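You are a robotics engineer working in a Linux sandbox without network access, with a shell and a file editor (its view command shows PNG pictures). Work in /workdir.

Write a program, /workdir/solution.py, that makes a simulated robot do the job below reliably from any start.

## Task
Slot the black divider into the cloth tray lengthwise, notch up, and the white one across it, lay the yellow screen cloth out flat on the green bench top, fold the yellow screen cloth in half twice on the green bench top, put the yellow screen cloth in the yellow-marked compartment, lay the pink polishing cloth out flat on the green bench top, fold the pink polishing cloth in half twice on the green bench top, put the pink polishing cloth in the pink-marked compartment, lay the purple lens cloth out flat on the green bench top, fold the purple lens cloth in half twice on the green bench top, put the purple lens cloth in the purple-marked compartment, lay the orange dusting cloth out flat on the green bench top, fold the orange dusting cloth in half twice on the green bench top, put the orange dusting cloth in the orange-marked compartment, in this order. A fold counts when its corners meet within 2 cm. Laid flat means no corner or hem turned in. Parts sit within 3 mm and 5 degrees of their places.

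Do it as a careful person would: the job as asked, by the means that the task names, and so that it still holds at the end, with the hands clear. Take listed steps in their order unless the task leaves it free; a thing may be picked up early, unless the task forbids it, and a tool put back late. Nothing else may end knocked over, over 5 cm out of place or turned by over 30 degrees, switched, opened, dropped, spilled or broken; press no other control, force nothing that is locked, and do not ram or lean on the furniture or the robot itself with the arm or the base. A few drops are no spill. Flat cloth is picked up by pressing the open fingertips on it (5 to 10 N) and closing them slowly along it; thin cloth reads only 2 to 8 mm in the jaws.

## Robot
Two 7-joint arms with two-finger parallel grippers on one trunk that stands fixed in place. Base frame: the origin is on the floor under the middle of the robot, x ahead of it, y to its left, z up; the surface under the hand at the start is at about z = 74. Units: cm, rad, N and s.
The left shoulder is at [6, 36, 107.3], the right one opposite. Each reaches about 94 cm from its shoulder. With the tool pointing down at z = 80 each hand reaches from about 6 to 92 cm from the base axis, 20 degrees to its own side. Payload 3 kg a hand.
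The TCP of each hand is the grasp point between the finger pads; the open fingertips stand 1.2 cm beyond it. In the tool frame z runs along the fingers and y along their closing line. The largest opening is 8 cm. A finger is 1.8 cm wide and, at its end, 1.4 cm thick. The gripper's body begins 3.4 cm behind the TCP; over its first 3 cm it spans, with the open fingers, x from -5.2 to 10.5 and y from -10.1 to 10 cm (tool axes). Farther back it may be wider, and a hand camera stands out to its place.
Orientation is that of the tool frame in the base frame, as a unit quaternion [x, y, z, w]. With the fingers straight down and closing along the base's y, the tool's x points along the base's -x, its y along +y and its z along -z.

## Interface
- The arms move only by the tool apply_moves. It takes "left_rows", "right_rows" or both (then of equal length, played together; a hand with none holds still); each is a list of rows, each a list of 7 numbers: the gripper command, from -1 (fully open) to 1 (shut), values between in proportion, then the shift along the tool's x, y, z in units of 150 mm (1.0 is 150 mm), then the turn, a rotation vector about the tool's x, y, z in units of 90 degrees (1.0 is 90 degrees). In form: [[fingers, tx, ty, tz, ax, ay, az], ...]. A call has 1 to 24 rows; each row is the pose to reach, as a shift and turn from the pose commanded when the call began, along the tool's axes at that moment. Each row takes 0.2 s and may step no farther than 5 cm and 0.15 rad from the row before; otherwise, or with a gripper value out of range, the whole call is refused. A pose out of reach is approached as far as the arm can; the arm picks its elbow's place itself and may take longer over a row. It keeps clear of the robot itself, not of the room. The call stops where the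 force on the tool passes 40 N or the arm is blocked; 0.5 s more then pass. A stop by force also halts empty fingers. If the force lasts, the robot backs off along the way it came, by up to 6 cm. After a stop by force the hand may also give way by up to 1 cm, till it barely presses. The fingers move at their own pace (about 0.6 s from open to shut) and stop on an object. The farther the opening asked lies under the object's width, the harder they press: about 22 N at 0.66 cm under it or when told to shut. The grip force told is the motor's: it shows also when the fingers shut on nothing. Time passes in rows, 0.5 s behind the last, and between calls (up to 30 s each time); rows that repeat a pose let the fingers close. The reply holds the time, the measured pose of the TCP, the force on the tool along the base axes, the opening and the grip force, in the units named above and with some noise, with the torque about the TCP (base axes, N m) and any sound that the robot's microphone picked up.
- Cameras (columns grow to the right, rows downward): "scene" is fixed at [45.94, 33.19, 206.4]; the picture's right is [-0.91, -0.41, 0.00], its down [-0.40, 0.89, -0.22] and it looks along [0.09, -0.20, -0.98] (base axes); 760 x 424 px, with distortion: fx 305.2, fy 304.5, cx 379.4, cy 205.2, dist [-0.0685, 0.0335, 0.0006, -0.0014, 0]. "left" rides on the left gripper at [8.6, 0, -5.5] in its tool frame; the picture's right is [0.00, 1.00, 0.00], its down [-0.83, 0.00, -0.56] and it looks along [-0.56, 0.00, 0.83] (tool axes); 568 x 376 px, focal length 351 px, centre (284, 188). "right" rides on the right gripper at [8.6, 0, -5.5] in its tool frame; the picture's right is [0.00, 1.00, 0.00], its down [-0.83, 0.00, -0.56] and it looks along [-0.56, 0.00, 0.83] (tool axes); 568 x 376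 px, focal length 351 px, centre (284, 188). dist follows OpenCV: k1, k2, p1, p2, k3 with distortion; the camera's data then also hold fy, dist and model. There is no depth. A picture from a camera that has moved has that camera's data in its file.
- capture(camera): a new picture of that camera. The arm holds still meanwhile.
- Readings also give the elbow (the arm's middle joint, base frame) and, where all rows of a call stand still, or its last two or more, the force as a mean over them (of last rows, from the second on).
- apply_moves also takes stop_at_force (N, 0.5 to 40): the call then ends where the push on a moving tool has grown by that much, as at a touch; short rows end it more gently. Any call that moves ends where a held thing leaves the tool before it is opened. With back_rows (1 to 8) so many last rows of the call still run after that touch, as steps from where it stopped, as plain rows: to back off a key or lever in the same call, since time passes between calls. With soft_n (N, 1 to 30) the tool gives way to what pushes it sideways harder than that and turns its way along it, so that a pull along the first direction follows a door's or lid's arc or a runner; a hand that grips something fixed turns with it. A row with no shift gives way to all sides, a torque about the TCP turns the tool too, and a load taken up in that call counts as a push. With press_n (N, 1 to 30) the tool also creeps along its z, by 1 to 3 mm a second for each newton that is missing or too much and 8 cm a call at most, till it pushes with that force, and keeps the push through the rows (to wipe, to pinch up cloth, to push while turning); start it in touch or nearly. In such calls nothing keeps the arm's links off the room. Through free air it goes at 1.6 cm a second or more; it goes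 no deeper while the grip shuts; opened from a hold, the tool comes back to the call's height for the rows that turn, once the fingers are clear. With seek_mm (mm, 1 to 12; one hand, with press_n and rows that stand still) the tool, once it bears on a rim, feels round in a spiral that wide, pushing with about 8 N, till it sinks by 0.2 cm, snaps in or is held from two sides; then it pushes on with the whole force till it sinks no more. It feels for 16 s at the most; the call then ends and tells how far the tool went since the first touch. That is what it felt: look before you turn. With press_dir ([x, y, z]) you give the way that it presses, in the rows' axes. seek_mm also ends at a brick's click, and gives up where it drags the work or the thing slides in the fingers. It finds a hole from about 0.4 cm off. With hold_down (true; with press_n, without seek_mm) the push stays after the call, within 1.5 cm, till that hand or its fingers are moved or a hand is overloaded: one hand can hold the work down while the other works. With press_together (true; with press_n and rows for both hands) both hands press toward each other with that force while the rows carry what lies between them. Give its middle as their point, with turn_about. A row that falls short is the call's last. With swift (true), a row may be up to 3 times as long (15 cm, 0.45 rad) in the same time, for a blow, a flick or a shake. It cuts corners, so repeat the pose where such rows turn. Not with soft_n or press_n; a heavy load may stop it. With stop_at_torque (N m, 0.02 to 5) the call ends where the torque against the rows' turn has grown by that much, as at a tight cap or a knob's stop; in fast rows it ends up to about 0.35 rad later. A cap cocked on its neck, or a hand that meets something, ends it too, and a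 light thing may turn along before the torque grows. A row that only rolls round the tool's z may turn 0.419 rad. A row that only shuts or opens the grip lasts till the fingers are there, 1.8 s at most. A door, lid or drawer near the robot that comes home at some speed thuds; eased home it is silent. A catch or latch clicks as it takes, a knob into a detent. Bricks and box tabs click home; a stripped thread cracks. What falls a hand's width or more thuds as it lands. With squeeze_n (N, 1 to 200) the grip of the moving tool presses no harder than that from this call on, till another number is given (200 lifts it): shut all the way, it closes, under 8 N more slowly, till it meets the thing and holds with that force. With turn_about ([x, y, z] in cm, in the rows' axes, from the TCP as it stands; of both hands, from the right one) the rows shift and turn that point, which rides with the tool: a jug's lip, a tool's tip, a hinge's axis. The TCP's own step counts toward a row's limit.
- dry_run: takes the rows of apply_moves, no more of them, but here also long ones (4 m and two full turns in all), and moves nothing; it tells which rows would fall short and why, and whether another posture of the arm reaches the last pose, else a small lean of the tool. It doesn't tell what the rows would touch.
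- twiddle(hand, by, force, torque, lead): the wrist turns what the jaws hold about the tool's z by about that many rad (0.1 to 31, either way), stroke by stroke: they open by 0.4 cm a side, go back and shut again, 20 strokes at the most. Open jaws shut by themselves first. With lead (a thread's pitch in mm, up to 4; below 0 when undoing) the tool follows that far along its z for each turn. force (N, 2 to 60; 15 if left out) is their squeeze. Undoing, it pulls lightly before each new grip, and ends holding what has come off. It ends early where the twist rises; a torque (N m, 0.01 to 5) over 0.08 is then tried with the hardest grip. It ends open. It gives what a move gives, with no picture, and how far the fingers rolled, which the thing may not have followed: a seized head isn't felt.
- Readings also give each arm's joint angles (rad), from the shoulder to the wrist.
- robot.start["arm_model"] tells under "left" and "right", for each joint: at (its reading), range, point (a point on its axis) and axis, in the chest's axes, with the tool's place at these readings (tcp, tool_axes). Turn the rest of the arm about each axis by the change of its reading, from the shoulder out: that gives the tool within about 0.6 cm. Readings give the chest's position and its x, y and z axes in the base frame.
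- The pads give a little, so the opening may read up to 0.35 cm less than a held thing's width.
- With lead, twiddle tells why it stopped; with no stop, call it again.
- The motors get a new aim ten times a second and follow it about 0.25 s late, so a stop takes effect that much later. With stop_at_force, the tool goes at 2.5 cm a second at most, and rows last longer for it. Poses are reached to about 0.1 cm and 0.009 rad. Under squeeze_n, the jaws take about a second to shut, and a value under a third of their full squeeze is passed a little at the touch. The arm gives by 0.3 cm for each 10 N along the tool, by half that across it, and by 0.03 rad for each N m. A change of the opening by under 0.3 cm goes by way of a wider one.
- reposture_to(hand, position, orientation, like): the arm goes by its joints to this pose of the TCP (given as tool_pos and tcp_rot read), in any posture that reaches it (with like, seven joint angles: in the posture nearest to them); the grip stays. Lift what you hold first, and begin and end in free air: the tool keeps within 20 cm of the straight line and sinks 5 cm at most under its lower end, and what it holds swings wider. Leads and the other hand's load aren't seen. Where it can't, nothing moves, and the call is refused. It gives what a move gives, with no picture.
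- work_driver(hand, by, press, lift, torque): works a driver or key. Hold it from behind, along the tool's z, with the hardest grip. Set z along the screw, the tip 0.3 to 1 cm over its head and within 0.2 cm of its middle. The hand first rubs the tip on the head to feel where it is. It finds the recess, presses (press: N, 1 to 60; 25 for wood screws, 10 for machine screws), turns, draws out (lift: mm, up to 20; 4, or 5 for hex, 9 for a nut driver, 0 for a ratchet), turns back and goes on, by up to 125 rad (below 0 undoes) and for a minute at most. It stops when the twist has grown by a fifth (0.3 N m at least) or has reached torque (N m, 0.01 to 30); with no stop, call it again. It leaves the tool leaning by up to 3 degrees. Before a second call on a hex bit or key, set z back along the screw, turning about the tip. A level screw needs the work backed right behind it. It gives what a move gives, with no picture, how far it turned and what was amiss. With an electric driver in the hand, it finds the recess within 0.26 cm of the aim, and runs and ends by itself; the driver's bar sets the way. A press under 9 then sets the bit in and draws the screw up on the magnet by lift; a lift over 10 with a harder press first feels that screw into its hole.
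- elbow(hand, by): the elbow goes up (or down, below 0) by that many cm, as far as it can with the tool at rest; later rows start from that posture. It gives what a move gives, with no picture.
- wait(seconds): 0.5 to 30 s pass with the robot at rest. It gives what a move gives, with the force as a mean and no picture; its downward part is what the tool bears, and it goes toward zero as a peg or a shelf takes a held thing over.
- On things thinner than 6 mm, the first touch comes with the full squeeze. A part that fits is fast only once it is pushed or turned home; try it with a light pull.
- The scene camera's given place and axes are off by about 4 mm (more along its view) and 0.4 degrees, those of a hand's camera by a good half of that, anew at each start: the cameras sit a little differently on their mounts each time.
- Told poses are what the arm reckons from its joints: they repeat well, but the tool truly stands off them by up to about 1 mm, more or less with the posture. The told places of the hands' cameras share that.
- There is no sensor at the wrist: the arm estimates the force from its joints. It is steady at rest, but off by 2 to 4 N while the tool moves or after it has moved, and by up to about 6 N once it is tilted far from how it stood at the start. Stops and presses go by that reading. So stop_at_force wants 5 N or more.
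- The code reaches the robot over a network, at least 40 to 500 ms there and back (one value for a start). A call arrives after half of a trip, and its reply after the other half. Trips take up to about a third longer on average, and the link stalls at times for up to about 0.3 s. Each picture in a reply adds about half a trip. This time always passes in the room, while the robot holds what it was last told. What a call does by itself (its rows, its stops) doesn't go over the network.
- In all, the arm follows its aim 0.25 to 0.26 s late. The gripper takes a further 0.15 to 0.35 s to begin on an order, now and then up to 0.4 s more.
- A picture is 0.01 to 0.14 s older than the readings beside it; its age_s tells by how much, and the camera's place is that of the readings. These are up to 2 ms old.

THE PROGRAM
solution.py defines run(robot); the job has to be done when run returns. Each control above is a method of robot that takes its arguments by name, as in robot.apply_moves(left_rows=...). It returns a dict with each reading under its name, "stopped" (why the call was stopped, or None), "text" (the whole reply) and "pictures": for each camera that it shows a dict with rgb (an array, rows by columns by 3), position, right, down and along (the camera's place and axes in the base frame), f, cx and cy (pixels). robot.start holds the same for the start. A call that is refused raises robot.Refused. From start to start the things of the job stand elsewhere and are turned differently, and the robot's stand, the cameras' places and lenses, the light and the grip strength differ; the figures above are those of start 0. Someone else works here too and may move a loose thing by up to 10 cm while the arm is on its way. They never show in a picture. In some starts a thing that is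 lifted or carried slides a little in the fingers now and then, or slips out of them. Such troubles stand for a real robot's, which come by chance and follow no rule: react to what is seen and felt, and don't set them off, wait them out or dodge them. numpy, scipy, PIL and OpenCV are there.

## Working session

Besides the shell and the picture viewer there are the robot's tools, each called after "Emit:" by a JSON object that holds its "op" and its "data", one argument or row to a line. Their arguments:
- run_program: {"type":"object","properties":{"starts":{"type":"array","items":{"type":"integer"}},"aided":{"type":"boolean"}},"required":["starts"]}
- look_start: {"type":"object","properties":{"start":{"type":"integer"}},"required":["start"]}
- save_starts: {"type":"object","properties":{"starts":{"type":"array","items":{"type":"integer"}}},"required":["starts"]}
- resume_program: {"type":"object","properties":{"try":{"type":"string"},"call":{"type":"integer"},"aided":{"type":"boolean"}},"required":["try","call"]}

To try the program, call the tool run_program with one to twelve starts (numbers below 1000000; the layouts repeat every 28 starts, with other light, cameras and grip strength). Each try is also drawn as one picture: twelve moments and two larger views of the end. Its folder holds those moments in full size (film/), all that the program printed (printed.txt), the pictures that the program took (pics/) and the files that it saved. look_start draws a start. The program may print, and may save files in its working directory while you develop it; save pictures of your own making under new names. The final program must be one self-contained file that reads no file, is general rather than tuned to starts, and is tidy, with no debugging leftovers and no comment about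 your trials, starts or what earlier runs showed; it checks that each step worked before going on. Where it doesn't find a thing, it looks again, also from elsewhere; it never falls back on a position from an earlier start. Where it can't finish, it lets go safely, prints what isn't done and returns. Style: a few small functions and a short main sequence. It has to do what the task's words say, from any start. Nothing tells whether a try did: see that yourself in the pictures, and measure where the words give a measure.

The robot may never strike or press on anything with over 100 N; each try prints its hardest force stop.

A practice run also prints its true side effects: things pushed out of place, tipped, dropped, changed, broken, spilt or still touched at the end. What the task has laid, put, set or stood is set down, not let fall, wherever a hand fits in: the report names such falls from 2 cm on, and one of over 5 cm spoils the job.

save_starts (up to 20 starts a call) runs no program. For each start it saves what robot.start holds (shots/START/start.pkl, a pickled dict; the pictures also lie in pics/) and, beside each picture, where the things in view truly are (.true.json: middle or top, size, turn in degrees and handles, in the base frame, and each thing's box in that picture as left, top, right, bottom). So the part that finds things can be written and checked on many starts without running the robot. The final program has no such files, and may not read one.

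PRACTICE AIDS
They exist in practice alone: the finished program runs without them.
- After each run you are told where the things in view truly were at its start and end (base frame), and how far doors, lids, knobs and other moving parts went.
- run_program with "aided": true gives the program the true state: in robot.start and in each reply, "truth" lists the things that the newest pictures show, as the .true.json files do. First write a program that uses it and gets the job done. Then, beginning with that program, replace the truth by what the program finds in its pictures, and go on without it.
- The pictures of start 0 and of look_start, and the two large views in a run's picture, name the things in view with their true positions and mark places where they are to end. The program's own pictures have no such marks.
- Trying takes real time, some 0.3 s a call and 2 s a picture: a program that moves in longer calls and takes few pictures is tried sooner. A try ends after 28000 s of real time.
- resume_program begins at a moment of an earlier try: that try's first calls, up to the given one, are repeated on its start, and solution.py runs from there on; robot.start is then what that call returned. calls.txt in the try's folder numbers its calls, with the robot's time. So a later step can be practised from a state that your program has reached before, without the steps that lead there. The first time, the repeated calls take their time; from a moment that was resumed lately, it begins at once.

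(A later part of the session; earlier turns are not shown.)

View /workdir/view/scenes.png

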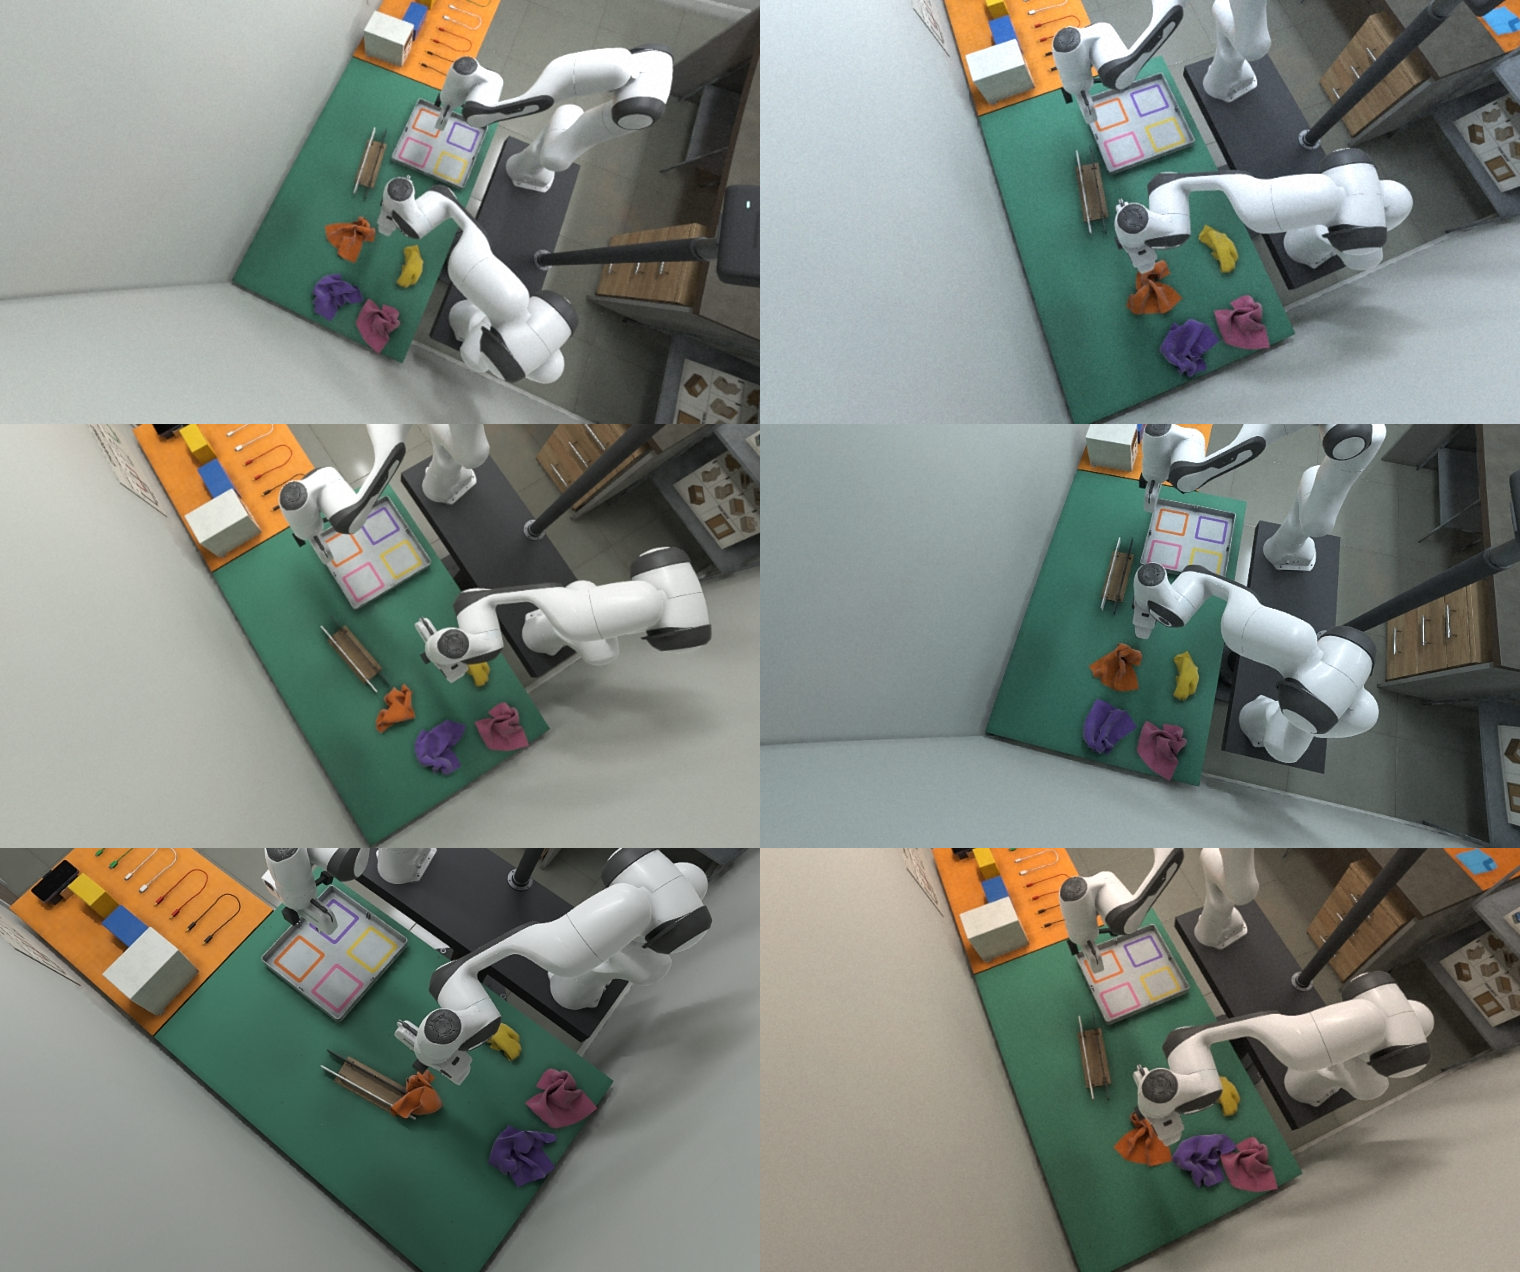

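```bash
cd /workdir; cat > dev/cam.py <<'E'
import numpy as np, cv2, json, pickle
def project(pic, P):
    P=np.asarray(P,float); d=P-np.array(pic['position'])
    x=d@np.array(pic['right']); y=d@np.array(pic['down']); z=d@np.array(pic['along'])
    z=np.maximum(z,1e-3); x=x/z; y=y/z
    if pic.get('dist') is not None:
        k1,k2,p1,p2,k3=pic['dist']; r2=x*x+y*y; k=1+k1*r2+k2*r2**2+k3*r2**3
        x,y=x*k+2*p1*x*y+p2*(r2+2*x*x), y*k+p1*(r2+2*y*y)+2*p2*x*y
    return np.stack([pic['f']*x+pic['cx'], pic.get('fy',pic['f'])*y+pic['cy']],-1)
def top(pic,x0,x1,y0,y1,res,z=74.0):
    # up = +x, left = +y
    xs=np.arange(x1,x0,-res); ys=np.arange(y1,y0,-res)
    X,Y=np.meshgrid(xs,ys,indexing='ij')
    uv=project(pic,np.stack([X,Y,np.full_like(X,z)],-1)).astype(np.float32)
    return cv2.remap(pic['rgb'],uv[...,0],uv[...,1],cv2.INTER_CUBIC)
def load(p):
    d=json.load(open(p.replace('.png','.json'))); d['rgb']=cv2.imread(p)[:,:,::-1].copy(); return d
def save(p,im): cv2.imwrite(p,np.ascontiguousarray(im[:,:,::-1]))
def grid(ims,n):
    h=max(i.shape[0] for i in ims); w=max(i.shape[1] for i in ims)
    ims=[cv2.copyMakeBorder(i,0,h-i.shape[0],0,w-i.shape[1],cv2.BORDER_CONSTANT) for i in ims]
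    while len(ims)%n: ims.append(np.zeros_like(ims[0]))
    return np.vstack([np.hstack(ims[r:r+n]) for r in range(0,len(ims),n)])
E
python3 -c "
import sys; sys.path.insert(0,'dev')
from cam import *
ims=[]
for i in range(28):
    s=pickle.load(open(f'shots/{i}/start.pkl','rb'))
    p=s['pictures']['scene']
    print(i,p['position'],p['f'],p.get('model'),p.get('dist'), s['pictures']['left']['f'],s['pictures']['left'].get('dist'))
    t=top(p,15,105,-70,80,0.4); cv2.putText(t,str(i),(5,20),0,0.7,(255,0,0),2); ims.append(t)
save('view/tops.png',grid(ims,4))
"; pip list 2>/dev/null; which gcc g++ cc
```

```text
0 [ 45.94  33.19 206.4 ] 305.2 radial [-0.0685  0.0335  0.0006 -0.0014  0.    ] 350.9 None
1 [ 70.6   34.82 206.49] 371.4 radial [-0.0685  0.0335  0.0006 -0.0014  0.    ] 350.9 None
2 [ 66.22  15.63 210.56] 355.5 radial [-0.0685  0.0335  0.0006 -0.0014  0.    ] 350.9 None
3 [ 46.13  48.34 201.15] 337.1 radial [-0.0685  0.0335  0.0006 -0.0014  0.    ] 350.9 None
4 [ 85.17  21.79 206.97] 443.5 radial [-0.0685  0.0335  0.0006 -0.0014  0.    ] 350.9 None
5 [ 73.99  39.89 204.51] 369.8 radial [-0.0685  0.0335  0.0006 -0.0014  0.    ] 350.9 None
6 [ 90.32  37.15 202.27] 393.2 radial [-0.0685  0.0335  0.0006 -0.0014  0.    ] 350.9 None
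7 [ 62.28  17.49 210.62] 360.1 radial [-0.0685  0.0335  0.0006 -0.0014  0.    ] 350.9 None
8 [ 83.66  29.61 204.47] 400.1 radial [-0.0685  0.0335  0.0006 -0.0014  0.    ] 350.9 None
9 [ 69.91  44.95 203.  ] 378.2 radial [-0.0685  0.0335  0.0006 -0.0014  0.    ] 350.9 None
10 [ 81.87  42.42 204.01] 404.0 radial [-0.0685  0.0335  0.0006 -0.0014  0.    ] 350.9 None
11 [ 87.55  27.28 205.46] 401.1 radial [-0.0685  0.0335  0.0006 -0.0014  0.    ] 350.9 None
12 [ 74.84  17.56 209.36] 385.9 radial [-0.0685  0.0335  0.0006 -0.0014  0.    ] 350.9 None
13 [ 67.61  42.99 204.04] 376.7 radial [-0.0685  0.0335  0.0006 -0.0014  0.    ] 350.9 None
14 [ 86.89  45.17 202.03] 400.3 radial [-0.0685  0.0335  0.0006 -0.0014  0.    ] 350.9 None
15 [ 43.31  29.18 207.61] 304.1 radial [-0.0685  0.0335  0.0006 -0.0014  0.    ] 350.9 None
16 [ 69.82  19.64 209.71] 386.0 radial [-0.0685  0.0335  0.0006 -0.0014  0.    ] 350.9 None
17 [ 79.3   44.18 202.27] 375.1 radial [-0.0685  0.0335  0.0006 -0.0014  0.    ] 350.9 None
18 [ 73.78  33.5  206.37] 365.5 radial [-0.0685  0.0335  0.0006 -0.0014  0.    ] 350.9 None
19 [ 75.65  32.91 206.39] 392.9 radial [-0.0685  0.0335  0.0006 -0.0014  0.    ] 350.9 None
20 [ 58.72  50.73 201.07] 333.2 radial [-0.0685  0.0335  0.0006 -0.0014  0.    ] 350.9 None
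21 [ 62.14  26.62 208.56] 354.9 radial [-0.0685  0.0335  0.0006 -0.0014  0.    ] 350.9 None
22 [ 75.55  25.06 208.25] 408.2 radial [-0.0685  0.0335  0.0006 -0.0014  0.    ] 350.9 None
23 [ 88.86  50.22 202.26] 367.8 radial [-0.0685  0.0335  0.0006 -0.0014  0.    ] 350.9 None
24 [ 79.36  22.34 208.26] 390.5 radial [-0.0685  0.0335  0.0006 -0.0014  0.    ] 350.9 None
25 [ 81.59  25.95 207.05] 413.8 radial [-0.0685  0.0335  0.0006 -0.0014  0.    ] 350.9 None
26 [ 86.56  41.13 201.9 ] 383.6 radial [-0.0685  0.0335  0.0006 -0.0014  0.    ] 350.9 None
27 [ 53.93  46.61 206.91] 319.2 radial [-0.0685  0.0335  0.0006 -0.0014  0.    ] 350.9 Nonewhich: no gcc in (/usr/local/sbin:/usr/local/bin:/usr/sbin:/usr/bin:/sbin:/bin)
which: no g++ in (/usr/local/sbin:/usr/local/bin:/usr/sbin:/usr/bin:/sbin:/bin)
which: no cc in (/usr/local/sbin:/usr/local/bin:/usr/sbin:/usr/bin:/sbin:/bin)
```

View /workdir/view/tops.png

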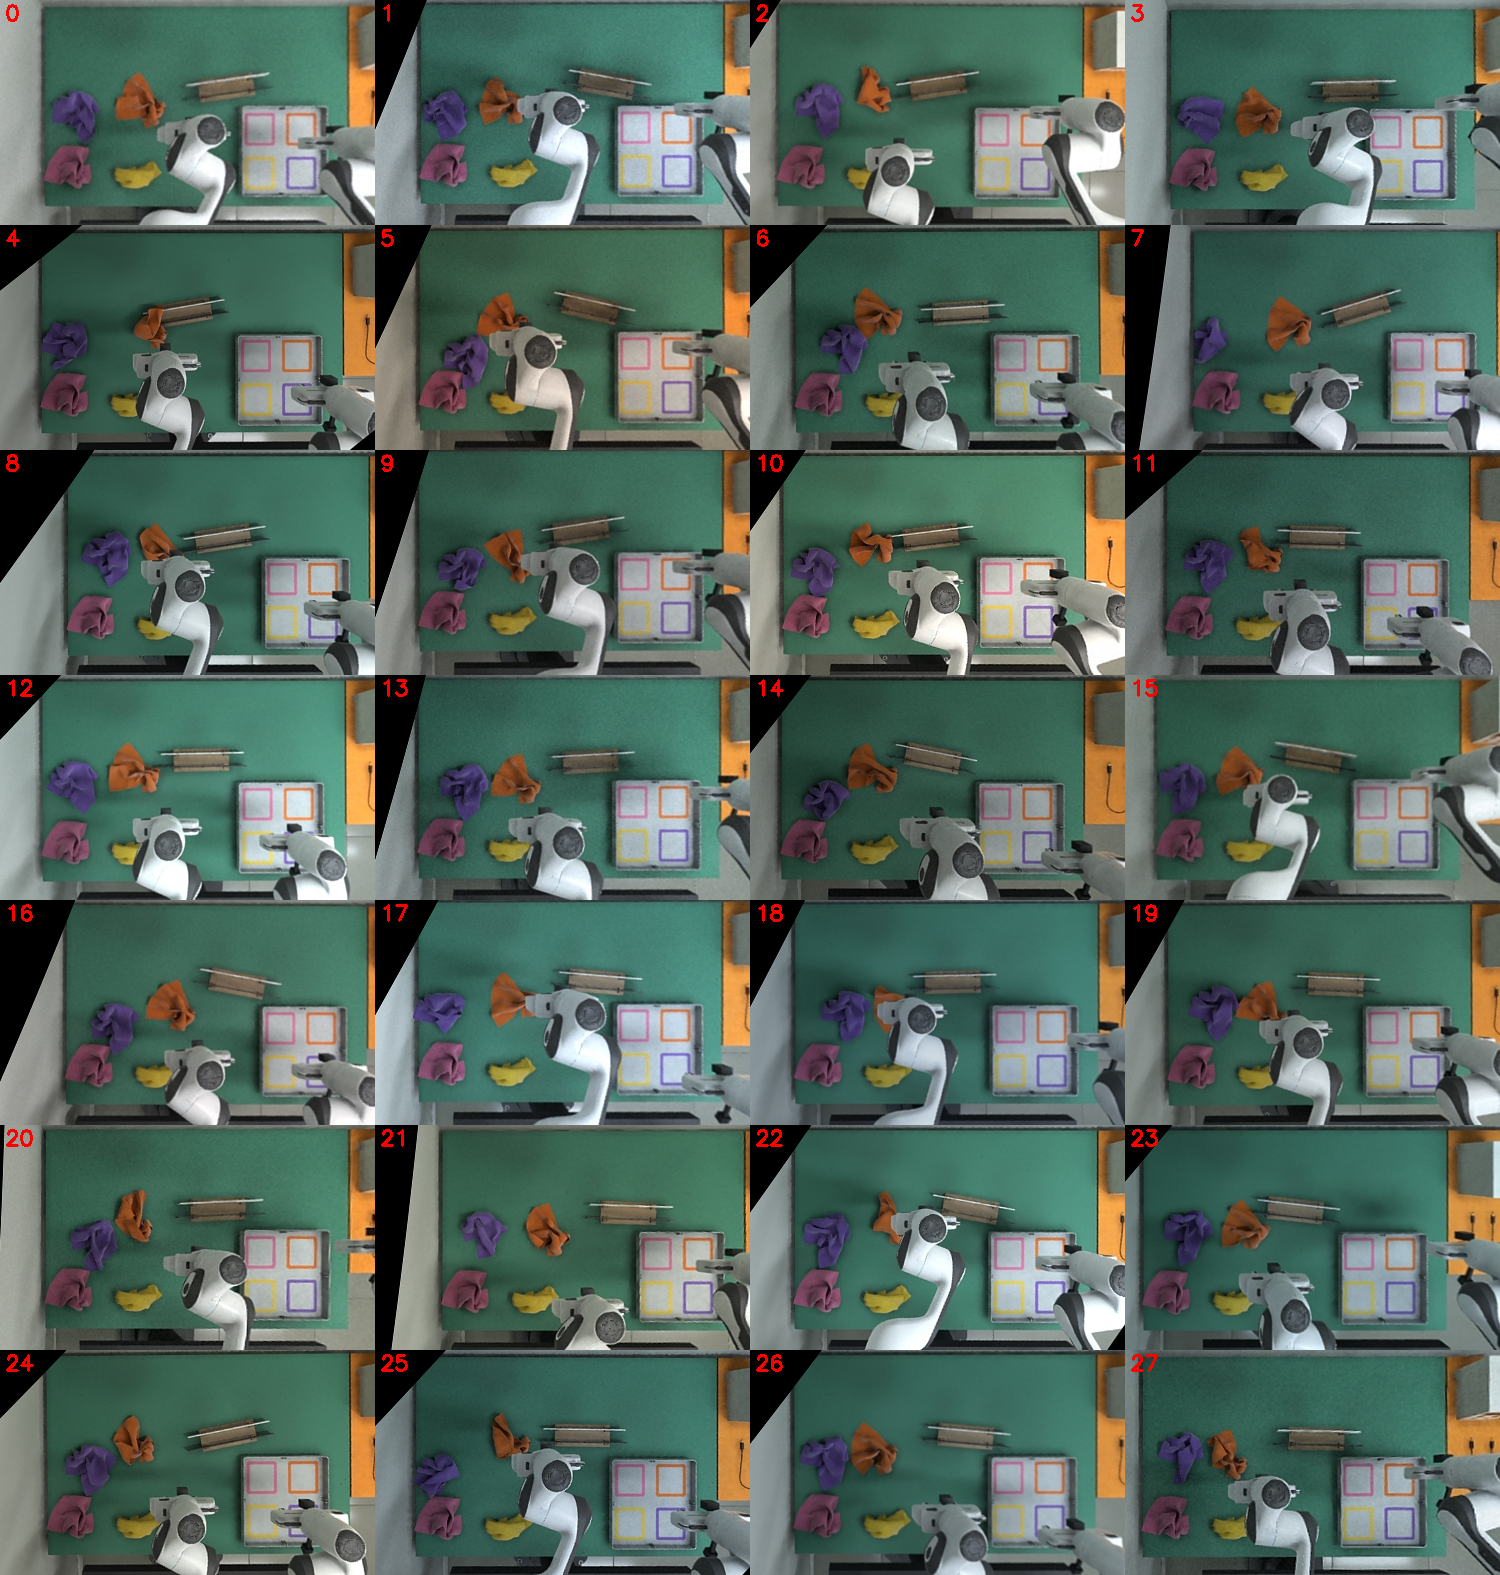

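```bash
cd /workdir; cat > dev/base0.py <<'E'
import time, pickle
import cv2
import numpy as np
from scipy.spatial.transform import Rotation as Rot, Slerp

DOWN = np.diag([-1.0, 1.0, -1.0])

def tool(yaw=0.0, pitch=0.0, roll=0.0):
    """Degrees. pitch>0: fingers point forward (away from the camera side)."""
    return Rot.from_euler('ZYX', [yaw, -pitch, roll], degrees=True).as_matrix() @ DOWN

class Rig:
    def __init__(s, robot):
        s.robot = robot; s.last = robot.start
        s.gap = {h: (8.0 if s.last[h+'_width']>7.5 else (0 if s.last[h+'_grasp_force']>3 else s.last[h+'_width'])) for h in ('left','right')}
    def pos(s, h): return np.array(s.last[h+'_tool_pos'], float)
    def rot(s, h): return Rot.from_quat(s.last[h+'_tcp_rot']).as_matrix()
    def force(s,h): return np.array(s.last[h+'_force'])
    def width(s,h): return s.last[h+'_width']
    def play(s, tracks, **kw):
        n = len(next(iter(tracks.values())))
        for i in range(0, n, 24):
            args = {}
            for h, tr in tracks.items():
                p0, R0 = s.pos(h), s.rot(h)
                args[h+'_rows'] = [[float(1-g/4.0), *map(float, R0.T@(p-p0)/15), *map(float, Rot.from_matrix(R0.T@R).as_rotvec()/(np.pi/2))] for p,R,g in tr[i:i+24]]
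                s.gap[h] = tr[i:i+24][-1][2]
            s.last = s.robot.apply_moves(**args, **kw)
            if s.last['stopped']: 
                print('stopped', s.last['stopped']); break
        return s.last
    def move(s, step=4.8, turn=0.14, hold=0, **goals):
        kw = {k: goals.pop(k) for k in list(goals) if k not in ('left','right')}
        goals = {h: (g if isinstance(g, list) else [g]) for h,g in goals.items()}
        cur = {h: (s.pos(h), s.rot(h), s.gap[h]) for h in goals}
        tracks = {h: [] for h in goals}
        for k in range(len(next(iter(goals.values())))):
            nxt = {}
            for h in goals:
                g = tuple(goals[h][k]) + (None,)*3
                nxt[h] = tuple(c if v is None else np.asarray(v,float) for v,c in zip(g, cur[h]))
            rv = {h: Rot.from_matrix(nxt[h][1]@cur[h][1].T).as_rotvec() for h in goals}
            n = int(max(1, *[np.ceil(max(np.linalg.norm(nxt[h][0]-cur[h][0])/step, np.linalg.norm(rv[h])/turn)) for h in goals]))
            for h in goals:
                for a in np.arange(1,n+1)/n:
                    tracks[h].append((cur[h][0]+a*(nxt[h][0]-cur[h][0]), Rot.from_rotvec(a*rv[h]).as_matrix()@cur[h][1], float(cur[h][2]+a*(nxt[h][2]-cur[h][2]))))
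            cur = nxt
        for h in goals: tracks[h] += [tracks[h][-1]]*hold
        return s.play(tracks, **kw)
    def look(s, cam):
        s.last = s.robot.capture(camera=cam)
        return s.last['pictures'][cam]
    def truth(s, key):
        return [t for t in s.last.get('truth',[]) if key in t['name']]
E
cat > dev/e1.py <<'E'
def run(robot):
    r = Rig(robot)
    print(type(robot.start.get('truth')), str(robot.start.get('truth'))[:300])
    t0=time.time()
    rep=r.move(right=([45,-31,110],tool(0,-34)), left=([52,-8+20,90],tool(0,10)))
    print(rep['text'], list(rep['pictures']), rep.keys(), time.time()-t0)
    r.look('right'); print(r.last['text'],time.time()-t0)
    r.move(right=([52,-11,84],tool(8,20)), left=([45,32,105],tool(0,-34)))
    print(r.last['text'],time.time()-t0)
    r.look('right'); r.look('left')
    r.move(right=([66,-10,98],tool(8,-34)), left=([45,40,105],tool(60,0)))
    print(r.last['text'],time.time()-t0)
    r.look('right'); r.look('left'); r.look('scene')
    t0=time.time(); robot.wait(seconds=10); print('wait',time.time()-t0)
E
cat dev/base0.py dev/e1.py > solution.py
```

```text
(no output)
```

Emit:
{"op": "run_program", "data": {
  "starts": [0],
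  "aided": true
}}

```text
start 0: the program crashed; ended at 3 s after 2 calls; force stops 0; side effects: none; picture: runs/003_start0/film.png
truly, at the start (base frame, cm): black divider middle [67.7, -9.7, 76.5], turned -82.0 degrees; white divider middle [72.9, -8.9, 76.5], turned -82.0 degrees; yellow screen cloth middle [35.2, 27.4, 75.7], its own corners [[38.9, 26.5, 74.1], [34.3, 35.1, 74.1], [31.3, 21.8, 74.6], [36.6, 16.1, 74.2]], 22% lying open; green bench top top [63.0, 2.5, 74.0], turned 90.0 degrees; yellow-marked compartment top [36.3, -22.8, 74.4], turned -90.0 degrees; pink polishing cloth middle [37.8, 51.6, 75.8], its own corners [[39.9, 44.9, 74.1], [32.3, 53.0, 74.1], [33.4, 63.5, 74.1], [42.4, 48.2, 74.2]], 38% lying open; pink-marked compartment top [53.7, -22.8, 74.4], turned -90.0 degrees; purple lens cloth middle [61.0, 49.8, 75.4], its own corners [[62.9, 53.8, 74.1], [56.7, 59.9, 74.1], [47.9, 46.8, 76.1], [59.7, 43.5, 74.1]], 40% lying open; purple-marked compartment top [36.3, -39.2, 74.4], turned -90.0 degrees; orange dusting cloth middle [63.4, 23.1, 75.5], its own corners [[59.5, 16.4, 74.1], [54.2, 22.7, 74.1], [57.7, 34.4, 74.2], [76.5, 25.1, 74.1]], 42% lying open; orange-marked compartment top [53.7, -39.2, 74.4], turned -90.0 degrees; cloth tray middle [45.0, -31.0, 76.0], turned -90.0 degrees; divider stand middle [70.3, -9.3, 75.0], turned -82.0 degrees
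truly, at the end (base frame, cm): black divider middle [67.7, -9.7, 76.5], turned -82.0 degrees; white divider middle [72.9, -8.9, 76.5], turned -82.0 degrees; yellow screen cloth middle [35.2, 27.4, 75.7], its own corners [[38.9, 26.5, 74.1], [34.3, 35.1, 74.1], [31.3, 21.8, 74.6], [36.6, 16.1, 74.2]], 22% lying open; green bench top top [63.0, 2.5, 74.0], turned 90.0 degrees; yellow-marked compartment top [36.3, -22.8, 74.4], turned -90.0 degrees; pink polishing cloth middle [37.8, 51.6, 75.8], its own corners [[39.9, 44.9, 74.1], [32.3, 53.0, 74.1], [33.4, 63.5, 74.1], [42.4, 48.2, 74.2]], 38% lying open; pink-marked compartment top [53.7, -22.8, 74.4], turned -90.0 degrees; purple lens cloth middle [61.0, 49.8, 75.4], its own corners [[62.9, 53.8, 74.1], [56.7, 59.9, 74.1], [47.9, 46.8, 76.1], [59.7, 43.5, 74.1]], 40% lying open; purple-marked compartment top [36.3, -39.2, 74.4], turned -90.0 degrees; orange dusting cloth middle [63.4, 23.1, 75.5], its own corners [[59.5, 16.4, 74.1], [54.2, 22.7, 74.1], [57.7, 34.4, 74.2], [76.5, 25.1, 74.1]], 42% lying open; orange-marked compartment top [53.7, -39.2, 74.4], turned -90.0 degrees; divider stand middle [70.3, -9.3, 75.0], turned -82.0 degrees; cloth tray middle [45.0, -31.0, 76.0], turned -90.0 degrees
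<class 'list'> [{'name': 'black divider', 'centre': [67.7, -9.7, 76.5], 'size': [34.2, 0.4, 3.4], 'yaw': -82.0, 'tilt': 0, 'foot_top_z': [74.8, 78.2]}, {'name': 'white divider', 'centre': [72.9, -8.9, 76.5], 'size': [32.2, 0.4, 3.4], 'yaw': -82.0, 'tilt': 0, 'foot_top_z': [74.8, 78.2]}, {'name': 'yellow screen clo
t: 1.9
left_tool_pos: [52.03, 11.89, 90.01]
left_tcp_rot: [0.002, 0.996, 0.0, 0.085]
left_force: [1.2, 1.5, 1.3]
left_moment: [-0.15, 0.17, 0.03]
left_width: 8.0
left_grasp_force: 0.0
left_joint angles: [0.377, 0.148, 0.103, 2.431, -0.23, 0.421, 0.679]
left_elbow: [17.59, 30.49, 137.29]
right_tool_pos: [44.98, -31.0, 110.01]
right_tcp_rot: [0.001, 0.956, -0.001, -0.292]
right_force: [-0.3, -1.5, 1.1]
right_moment: [0.0, -0.21, -0.03]
right_width: 8.0
right_grasp_force: 0.0
right_joint angles: [0.026, -0.105, 0.068, 2.079, 0.059, 1.758, 0.087]
right_elbow: [10.9, -35.3, 139.59]
left joints allow a turn about the tool's z of: [4.887, -1.396]
right joints allow a turn about the tool's z of: [1.92, -3.665]
chest position: [0.02, 0.0, 107.3]
chest axes: [[1.0, 0.0, -0.0001], [0.0, 1.0, 0.0], [0.0001, 0.0, 1.0]] [] dict_keys(['stopped', 'text', 't', 'left_tool_pos', 'left_tcp_rot', 'left_force', 'left_moment', 'left_width', 'left_grasp_force', 'left_joint angles', 'left_elbow', 'right_tool_pos', 'right_tcp_rot', 'right_force', 'right_moment', 'right_width', 'right_grasp_force', 'right_joint angles', 'right_elbow', "left joints allow a turn about the tool's z of", "right joints allow a turn about the tool's z of", 'chest position', 'chest axes', 'truth', 'pictures']) 1.3826847076416016
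taken 2.101763963699341
Traceback (most recent call last):
  File "solution.py", line 62, in run
    r.move(right=([52,-11,84],tool(8,20)), left=([45,32,105],tool(0,-34)))
    ~~~~~~^^^^^^^^^^^^^^^^^^^^^^^^^^^^^^^^^^^^^^^^^^^^^^^^^^^^^^^^^^^^^^^^
  File "solution.py", line 35, in move
    cur = {h: (s.pos(h), s.rot(h), s.gap[h]) for h in goals}
               ~~~~~^^^
  File "solution.py", line 16, in pos
    def pos(s, h): return np.array(s.last[h+'_tool_pos'], float)
                                   ~~~~~~^^^^^^^^^^^^^^^
KeyError: 'right_tool_pos'
```

```bash
cd /workdir; python3 - <<'E'
s=open('dev/base0.py').read()
s=s.replace("""        s.last = s.robot.capture(camera=cam)
        return s.last['pictures'][cam]""","""        rep = s.robot.capture(camera=cam)
        s.seen = rep.get('truth', [])
        return rep['pictures'][cam]""").replace("s.last.get('truth',[])","s.seen")
open('dev/base0.py','w').write(s)
s=open('dev/e1.py').read()
s=s.replace("    r.look('right'); print(r.last['text'],time.time()-t0)","    print(rep['truth']); r.look('right'); print(time.time()-t0)").replace("print(rep['text'], list(rep['pictures']), rep.keys(), time.time()-t0)","print(time.time()-t0)").replace("r.last['text']","r.last['t']")
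open('dev/e1.py','w').write(s)
E
cat dev/base0.py dev/e1.py > solution.py
```

```text
(no output)
```

Emit:
{"op": "run_program", "data": {
  "starts": [0],
  "aided": true
}}

```text
start 0: the program ran to its end; ended at 23 s after 10 calls; force stops 0; side effects: none; picture: runs/004_start0/film.png
truly, at the start (base frame, cm): black divider middle [67.7, -9.7, 76.5], turned -82.0 degrees; white divider middle [72.9, -8.9, 76.5], turned -82.0 degrees; yellow screen cloth middle [35.2, 27.4, 75.7], its own corners [[38.9, 26.5, 74.1], [34.3, 35.1, 74.1], [31.3, 21.8, 74.6], [36.6, 16.1, 74.2]], 22% lying open; green bench top top [63.0, 2.5, 74.0], turned 90.0 degrees; yellow-marked compartment top [36.3, -22.8, 74.4], turned -90.0 degrees; pink polishing cloth middle [37.8, 51.6, 75.8], its own corners [[39.9, 44.9, 74.1], [32.3, 53.0, 74.1], [33.4, 63.5, 74.1], [42.4, 48.2, 74.2]], 38% lying open; pink-marked compartment top [53.7, -22.8, 74.4], turned -90.0 degrees; purple lens cloth middle [61.0, 49.8, 75.4], its own corners [[62.9, 53.8, 74.1], [56.7, 59.9, 74.1], [47.9, 46.8, 76.1], [59.7, 43.5, 74.1]], 40% lying open; purple-marked compartment top [36.3, -39.2, 74.4], turned -90.0 degrees; orange dusting cloth middle [63.4, 23.1, 75.5], its own corners [[59.5, 16.4, 74.1], [54.2, 22.7, 74.1], [57.7, 34.4, 74.2], [76.5, 25.1, 74.1]], 42% lying open; orange-marked compartment top [53.7, -39.2, 74.4], turned -90.0 degrees; cloth tray middle [45.0, -31.0, 76.0], turned -90.0 degrees; divider stand middle [70.3, -9.3, 75.0], turned -82.0 degrees
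truly, at the end (base frame, cm): black divider middle [67.7, -9.7, 76.5], turned -82.0 degrees; white divider middle [72.9, -8.9, 76.5], turned -82.0 degrees; yellow screen cloth middle [35.2, 27.4, 75.7], its own corners [[38.9, 26.5, 74.1], [34.3, 35.1, 74.1], [31.3, 21.8, 74.6], [36.6, 16.1, 74.2]], 22% lying open; green bench top top [63.0, 2.5, 74.0], turned 90.0 degrees; yellow-marked compartment top [36.3, -22.8, 74.4], turned -90.0 degrees; pink polishing cloth middle [37.8, 51.6, 75.8], its own corners [[39.9, 44.9, 74.1], [32.3, 53.0, 74.1], [33.4, 63.5, 74.1], [42.4, 48.2, 74.2]], 38% lying open; pink-marked compartment top [53.7, -22.8, 74.4], turned -90.0 degrees; purple lens cloth middle [61.0, 49.8, 75.4], its own corners [[62.9, 53.8, 74.1], [56.7, 59.9, 74.1], [47.9, 46.8, 76.1], [59.7, 43.5, 74.1]], 40% lying open; purple-marked compartment top [36.3, -39.2, 74.4], turned -90.0 degrees; orange dusting cloth middle [63.4, 23.1, 75.5], its own corners [[59.5, 16.4, 74.1], [54.2, 22.7, 74.1], [57.7, 34.4, 74.2], [76.5, 25.1, 74.1]], 42% lying open; divider stand middle [70.3, -9.3, 75.0], turned -82.0 degrees; cloth tray middle [45.0, -31.0, 76.0], turned -90.0 degrees
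tilt': 0, 'foot_top_z': [74.8, 78.2]}, {'name': 'white divider', 'centre': [72.9, -8.9, 76.5], 'size': [32.2, 0.4, 3.4], 'yaw': -82.0, 'tilt': 0, 'foot_top_z': [74.8, 78.2]}, {'name': 'yellow screen clo
1.0557422637939453
[{'name': 'black divider', 'centre': [67.7, -9.7, 76.5], 'size': [34.2, 0.4, 3.4], 'yaw': -82.0, 'tilt': 0, 'foot_top_z': [74.8, 78.2]}, {'name': 'white divider', 'centre': [72.9, -8.9, 76.5], 'size': [32.2, 0.4, 3.4], 'yaw': -82.0, 'tilt': 0, 'foot_top_z': [74.8, 78.2]}, {'name': 'yellow screen cloth', 'centre': [35.2, 27.4, 75.7], 'corners': [[31.0, 31.3, 76.4], [36.6, 16.1, 74.2], [40.1, 18.8, 74.5], [38.6, 34.2, 76.3]], 'top_z': 78.5, 'own_corners': [[38.9, 26.5, 74.1], [34.3, 35.1, 74.1], [31.3, 21.8, 74.6], [36.6, 16.1, 74.2]], 'lies_open': 0.22}, {'name': 'green bench top', 'top': [63.0, 2.5, 74.0], 'size': [119.0, 78.0], 'yaw': 90.0}, {'name': 'yellow-marked compartment', 'top': [36.3, -22.8, 74.4], 'size': [15.8, 16.8], 'yaw': -90.0}, {'name': 'pink polishing cloth', 'centre': [37.8, 51.6, 75.8], 'corners': [[32.3, 45.5, 74.4], [46.1, 45.3, 74.2], [47.0, 55.9, 74.8], [33.4, 63.5, 74.1]], 'top_z': 80.7, 'own_corners': [[39.9, 44.9, 74.1], [32.3, 53.0, 74.1], [33.4, 63.5, 74.1], [42.4, 48.2, 74.2]], 'lies_open': 0.38}, {'name': 'pink-marked compartment', 'top': [53.7, -22.8, 74.4], 'size': [15.8, 16.8], 'yaw': -90.0}, {'name': 'purple lens cloth', 'centre': [61.0, 49.8, 75.4], 'corners': [[47.9, 46.8, 76.1], [61.2, 40.9, 74.1], [68.6, 51.7, 75.3], [56.7, 59.9, 74.1]], 'top_z': 79.1, 'own_corners': [[62.9, 53.8, 74.1], [56.7, 59.9, 74.1], [47.9, 46.8, 76.1], [59.7, 43.5, 74.1]], 'lies_open': 0.4}, {'name': 'purple-marked compartment', 'top': [36.3, -39.2, 74.4], 'size': [15.8, 16.8], 'yaw': -90.0}, {'name': 'orange dusting cloth', 'centre': [63.4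, 23.1, 75.5], 'corners': [[55.5, 18.3, 74.6], [64.4, 15.4, 75.5], [76.5, 25.1, 74.1], [57.7, 34.4, 74.2]], 'top_z': 78.7, 'own_corners': [[59.5, 16.4, 74.1], [54.2, 22.7, 74.1], [57.7, 34.4, 74.2], [76.5, 25.1, 74.1]], 'lies_open': 0.42}, {'name': 'orange-marked compartment', 'top': [53.7, -39.2, 74.4], 'size': [15.8, 16.8], 'yaw': -90.0}, {'name': 'divider stand', 'centre': [70.3, -9.3, 75.0], 'size': [22.0, 9.0, 2.0], 'yaw': -82.0, 'tilt': 0, 'foot_top_z': [74.0, 76.0]}, {'name': 'cloth tray', 'centre': [45.0, -31.0, 76.0], 'size': [33.0, 35.0, 4.0], 'yaw': -90.0, 'tilt': 0, 'foot_top_z': [74.0, 78.0]}]
1.7530133724212646
5.7 3.556971788406372
9.8 6.985942602157593
wait 4.759399890899658
```

```bash
cd /workdir; ls -R runs/004*; cat runs/004*/calls.txt
```

```text
runs/004_start0:
calls.txt
film
film.png
pics
printed.txt
solution.py

runs/004_start0/film:
00_0s.png
01_0s.png
02_6s.png
03_6s.png
04_11s.png
05_11s.png
06_12s.png
07_12s.png
08_23s.png
09_23s.png
10_23s.png
11_23s.png

runs/004_start0/pics:
000_left.json
000_left.png
000_right.json
000_right.png
000_scene.json
000_scene.png
002_right.json
002_right.png
005_right.json
005_right.png
006_left.json
006_left.png
008_right.json
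008_right.png
009_left.json
009_left.png
011_scene.json
011_scene.png
1 1.8 s apply_moves
2 2.2 s capture
3 5.7 s apply_moves
4 6.1 s capture
5 6.8 s capture
6 9.8 s apply_moves
7 10.3 s capture
8 11.0 s capture
9 11.8 s capture
10 22.9 s wait
```

```bash
cd /workdir; cat > dev/mont.py <<'E'
import sys,glob; sys.path.insert(0,'/workdir/dev')
from cam import *
import os
out=sys.argv[1]; n=int(sys.argv[2]); sc=float(sys.argv[3])
ims=[]
for f in sys.argv[4:]:
    im=cv2.imread(f)[:,:,::-1].copy(); im=cv2.resize(im,None,fx=sc,fy=sc,interpolation=cv2.INTER_CUBIC if sc>1 else cv2.INTER_AREA)
    cv2.putText(im,os.path.basename(f)[:-4],(3,14),0,0.5,(255,255,0),1); ims.append(im)
save(out,grid(ims,n))
E
python3 dev/mont.py view/a.png 2 1.4 runs/004_start0/pics/00[2-8]*.png
```

```text
(no output)
```

View /workdir/view/a.png

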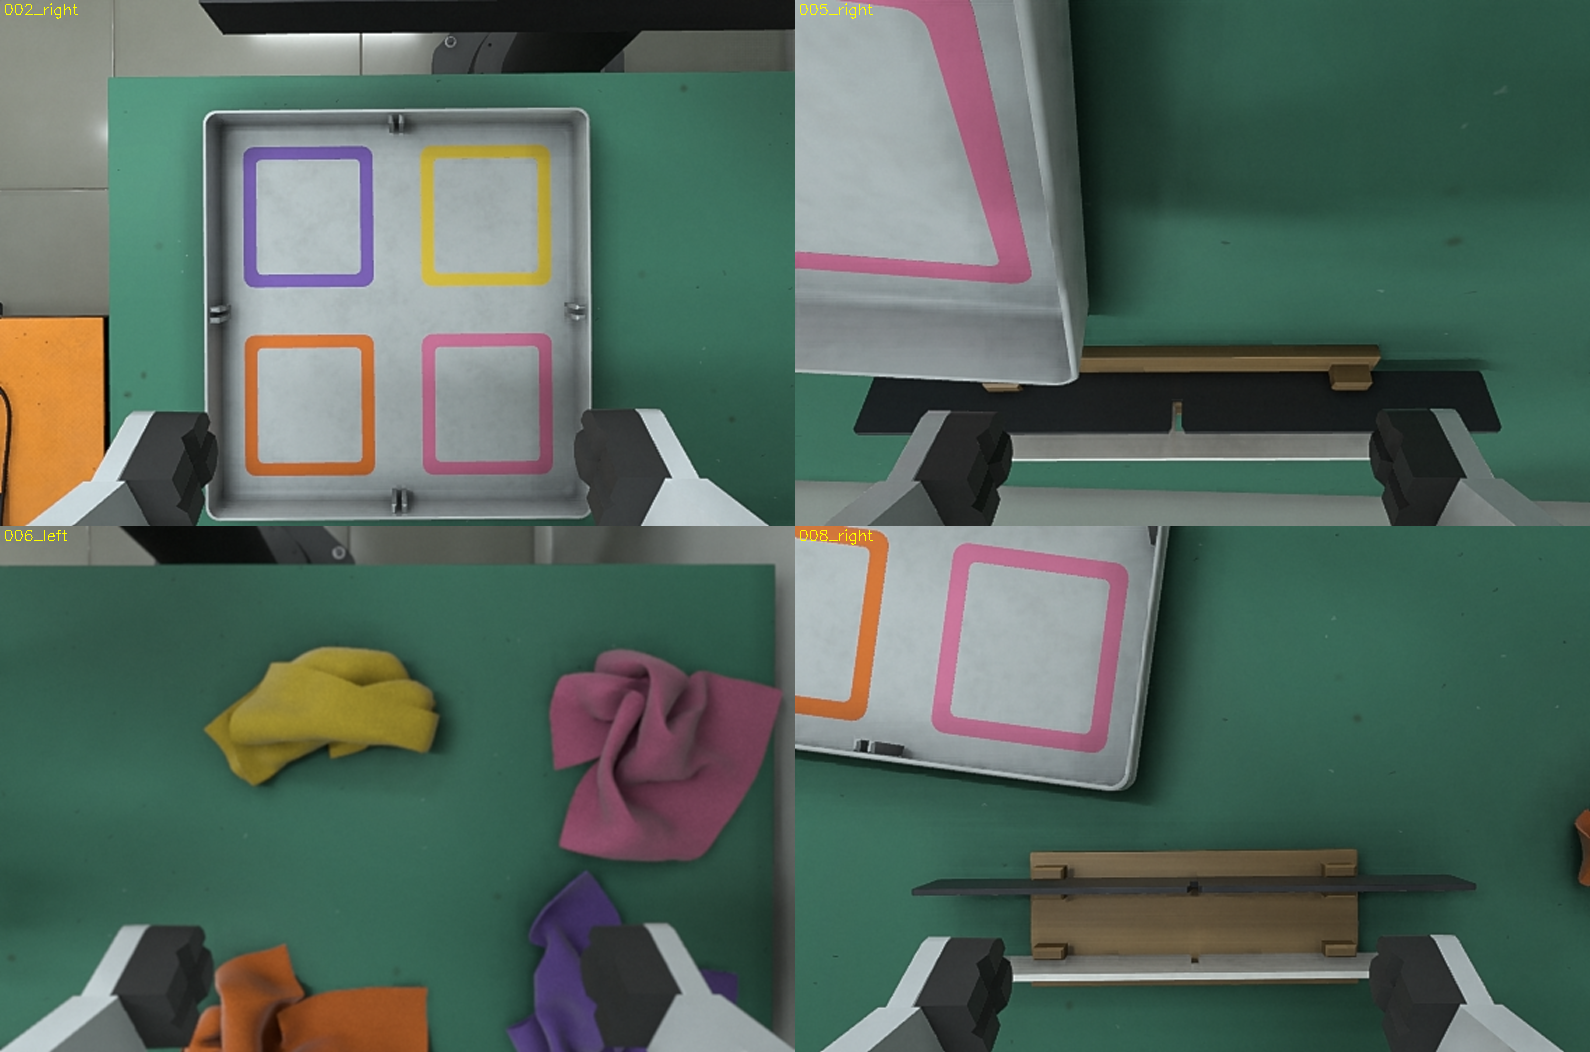

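```bash
cd /workdir; cat >> dev/base0.py <<'E'
    def tc(s,key):
        for t in s.last.get('truth',[]):
            if key in t['name'] and 'own_corners' in t: return t
def say(r,tag,key,h='left'):
    t=r.tc(key)
    print(f"{tag} t={r.last['t']} real={time.time()-T0:.0f} pos={r.pos(h)} F={r.force(h)} w={r.width(h)}", (t['own_corners'],t['lies_open'],t['top_z']) if t else None)
T0=time.time()
E
cat > dev/e2.py <<'E'
def run(robot):
    r = Rig(robot)
    c=np.array(r.tc('yellow')['own_corners'][3])
    p=c+[0,1.5,0]
    R=tool(90)
    r.move(left=([p[0],p[1],80],R,3.5), right=([42,-22,98],tool(90,56)))
    say(r,'above','yellow')
    r.look('left')
    r.move(left=([p[0],p[1],74.5],R),stop_at_force=6,step=0.5)
    say(r,'touch','yellow'); print(r.last['text'])
    r.look('left')
    r.play({'left':[(r.pos('left'),R,g) for g in (3.5,3.5,3,2.4,1.8,1.2,0.6,0,0)]},press_n=7)
    say(r,'shut','yellow')
    r.look('left')
    r.move(left=([42,14,118],R))
    say(r,'up','yellow')
    r.look('left');r.look('right')
    for y in (45,0,-45,-90):
        r.move(left=([42,14,118],tool(y)))
        say(r,'turn','yellow')
        r.look('right')
    r.move(left=([42,14,118],tool(0)))
    r.move(left=[([42,-5,112],),([42,-5,106],),([42,10,88],),([42,32,76],)])
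    say(r,'laid','yellow')
    r.move(right=([42,0,100],tool(90,-10)))
    r.look('right'); r.look('scene')
E
cat dev/base0.py dev/e2.py > solution.py
```

```text
(no output)
```

Emit:
{"op": "run_program", "data": {
  "starts": [0],
  "aided": true
}}

```text
start 0: the program ran to its end; ended at 42 s after 22 calls; force stops 1, the hardest at 40 N; side effects: none; picture: runs/005_start0/film.png
truly, at the start (base frame, cm): black divider middle [67.7, -9.7, 76.5], turned -82.0 degrees; white divider middle [72.9, -8.9, 76.5], turned -82.0 degrees; yellow screen cloth middle [35.2, 27.4, 75.7], its own corners [[38.9, 26.5, 74.1], [34.3, 35.1, 74.1], [31.3, 21.8, 74.6], [36.6, 16.1, 74.2]], 22% lying open; green bench top top [63.0, 2.5, 74.0], turned 90.0 degrees; yellow-marked compartment top [36.3, -22.8, 74.4], turned -90.0 degrees; pink polishing cloth middle [37.8, 51.6, 75.8], its own corners [[39.9, 44.9, 74.1], [32.3, 53.0, 74.1], [33.4, 63.5, 74.1], [42.4, 48.2, 74.2]], 38% lying open; pink-marked compartment top [53.7, -22.8, 74.4], turned -90.0 degrees; purple lens cloth middle [61.0, 49.8, 75.4], its own corners [[62.9, 53.8, 74.1], [56.7, 59.9, 74.1], [47.9, 46.8, 76.1], [59.7, 43.5, 74.1]], 40% lying open; purple-marked compartment top [36.3, -39.2, 74.4], turned -90.0 degrees; orange dusting cloth middle [63.4, 23.1, 75.5], its own corners [[59.5, 16.4, 74.1], [54.2, 22.7, 74.1], [57.7, 34.4, 74.2], [76.5, 25.1, 74.1]], 42% lying open; orange-marked compartment top [53.7, -39.2, 74.4], turned -90.0 degrees; cloth tray middle [45.0, -31.0, 76.0], turned -90.0 degrees; divider stand middle [70.3, -9.3, 75.0], turned -82.0 degrees
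truly, at the end (base frame, cm): black divider middle [67.7, -9.7, 76.5], turned -82.0 degrees; white divider middle [72.9, -8.9, 76.5], turned -82.0 degrees; yellow screen cloth middle [35.3, 27.4, 75.7], its own corners [[38.9, 26.5, 74.1], [34.3, 35.1, 74.1], [31.5, 21.7, 74.4], [35.9, 15.7, 74.3]], 22% lying open; green bench top top [63.0, 2.5, 74.0], turned 90.0 degrees; pink polishing cloth middle [37.8, 51.6, 75.8], its own corners [[39.9, 44.9, 74.1], [32.3, 53.0, 74.1], [33.4, 63.5, 74.1], [42.4, 48.2, 74.2]], 38% lying open; pink-marked compartment top [53.7, -22.8, 74.4], turned -90.0 degrees; purple lens cloth middle [61.0, 49.8, 75.4], its own corners [[62.9, 53.8, 74.1], [56.7, 59.9, 74.1], [47.9, 46.8, 76.1], [59.7, 43.5, 74.1]], 40% lying open; purple-marked compartment top [36.3, -39.2, 74.4], turned -90.0 degrees; orange dusting cloth middle [63.4, 23.1, 75.5], its own corners [[59.5, 16.4, 74.1], [54.2, 22.7, 74.1], [57.7, 34.4, 74.2], [76.5, 25.1, 74.1]], 42% lying open; orange-marked compartment top [53.7, -39.2, 74.4], turned -90.0 degrees; divider stand middle [70.3, -9.3, 75.0], turned -82.0 degrees; cloth tray middle [45.0, -31.0, 76.0], turned -90.0 degrees
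9 pos=[36.61 17.6  75.34] F=[-0.6 -0.5  6.9] w=3.51 ([[38.9, 26.5, 74.1], [34.3, 35.1, 74.1], [31.3, 21.8, 74.6], [36.4, 16.1, 74.1]], 0.21, 78.5)
t: 7.3
left_tool_pos: [36.61, 17.6, 75.34]
left_tcp_rot: [-0.707, 0.707, 0.0, 0.002]
left_force: [-0.6, -0.5, 6.9]
left_moment: [-0.07, 0.15, 0.13]
left_width: 3.51
left_grasp_force: 0.0
left_joint angles: [0.714, 0.347, -0.052, 2.77, 0.494, 0.031, 1.744]
left_elbow: [20.2, 24.19, 134.2]
right_tool_pos: [42.02, -21.99, 98.0]
right_tcp_rot: [-0.624, 0.625, 0.331, 0.333]
right_force: [0.0, -2.2, 0.8]
right_moment: [0.16, -0.49, 0.17]
right_width: 8.0
right_grasp_force: 0.0
right_joint angles: [0.888, -0.419, -0.86, 2.772, 0.962, 0.846, -2.241]
right_elbow: [5.9, -46.1, 138.39]
left joints allow a turn about the tool's z of: [6.283, -0.873]
chest position: [-0.01, 0.0, 107.3]
chest axes: [[1.0, 0.0, 0.0001], [0.0, 1.0, 0.0], [-0.0001, 0.0, 1.0]]
stopped in row 11 (left hand): the force on the tool changed by as much as was asked; the commanded pose now lies on the row's line, as far along as the tool got
stopped stopped in row 9 (left hand): the force on the tool passed its limit at 40 N (the readings are from after the stop); the commanded pose is now the measured one
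shut t=11.8 real=20 pos=[36.62 17.61 75.51] F=[ 1.4 -0.9  1.7] w=0.18 ([[38.9, 26.5, 74.1], [34.3, 35.1, 74.1], [31.5, 21.7, 74.4], [35.9, 15.8, 74.2]], 0.22, 78.6)
stopped stopped in row 3 (left hand): the held thing left the tool; the commanded pose is now the measured one
up t=16.2 real=32 pos=[37.09 17.17 79.2 ] F=[-0.6  1.4  1.9] w=0.0 ([[38.9, 26.5, 74.1], [34.3, 35.1, 74.1], [31.5, 21.7, 74.4], [35.9, 15.7, 74.3]], 0.22, 78.5)
turn t=20.4 real=36 pos=[ 42.08  14.02 117.94] F=[-1.  -0.5 -1.1] w=0.0 ([[38.9, 26.5, 74.1], [34.3, 35.1, 74.1], [31.5, 21.7, 74.4], [35.9, 15.7, 74.3]], 0.22, 78.5)
turn t=23.2 real=39 pos=[ 42.04  13.92 118.01] F=[-0.1 -0.9  0.8] w=0.0 ([[38.9, 26.5, 74.1], [34.3, 35.1, 74.1], [31.5, 21.7, 74.4], [35.9, 15.7, 74.3]], 0.22, 78.5)
turn t=26.1 real=41 pos=[ 41.95  14.03 118.05] F=[-1.  -0.6  1.7] w=0.0 ([[38.9, 26.5, 74.1], [34.3, 35.1, 74.1], [31.5, 21.7, 74.4], [35.9, 15.7, 74.3]], 0.22, 78.5)
turn t=29.0 real=44 pos=[ 42.02  14.05 117.92] F=[-0.2  0.2  0.1] w=0.0 ([[38.9, 26.5, 74.1], [34.3, 35.1, 74.1], [31.5, 21.7, 74.4], [35.9, 15.7, 74.3]], 0.22, 78.5)
laid t=37.6 real=52 pos=[41.92 31.85 75.91] F=[-0.8 -0.4  1.2] w=0.0 ([[38.9, 26.5, 74.1], [34.3, 35.1, 74.1], [31.5, 21.7, 74.4], [35.9, 15.7, 74.3]], 0.22, 78.5)
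```

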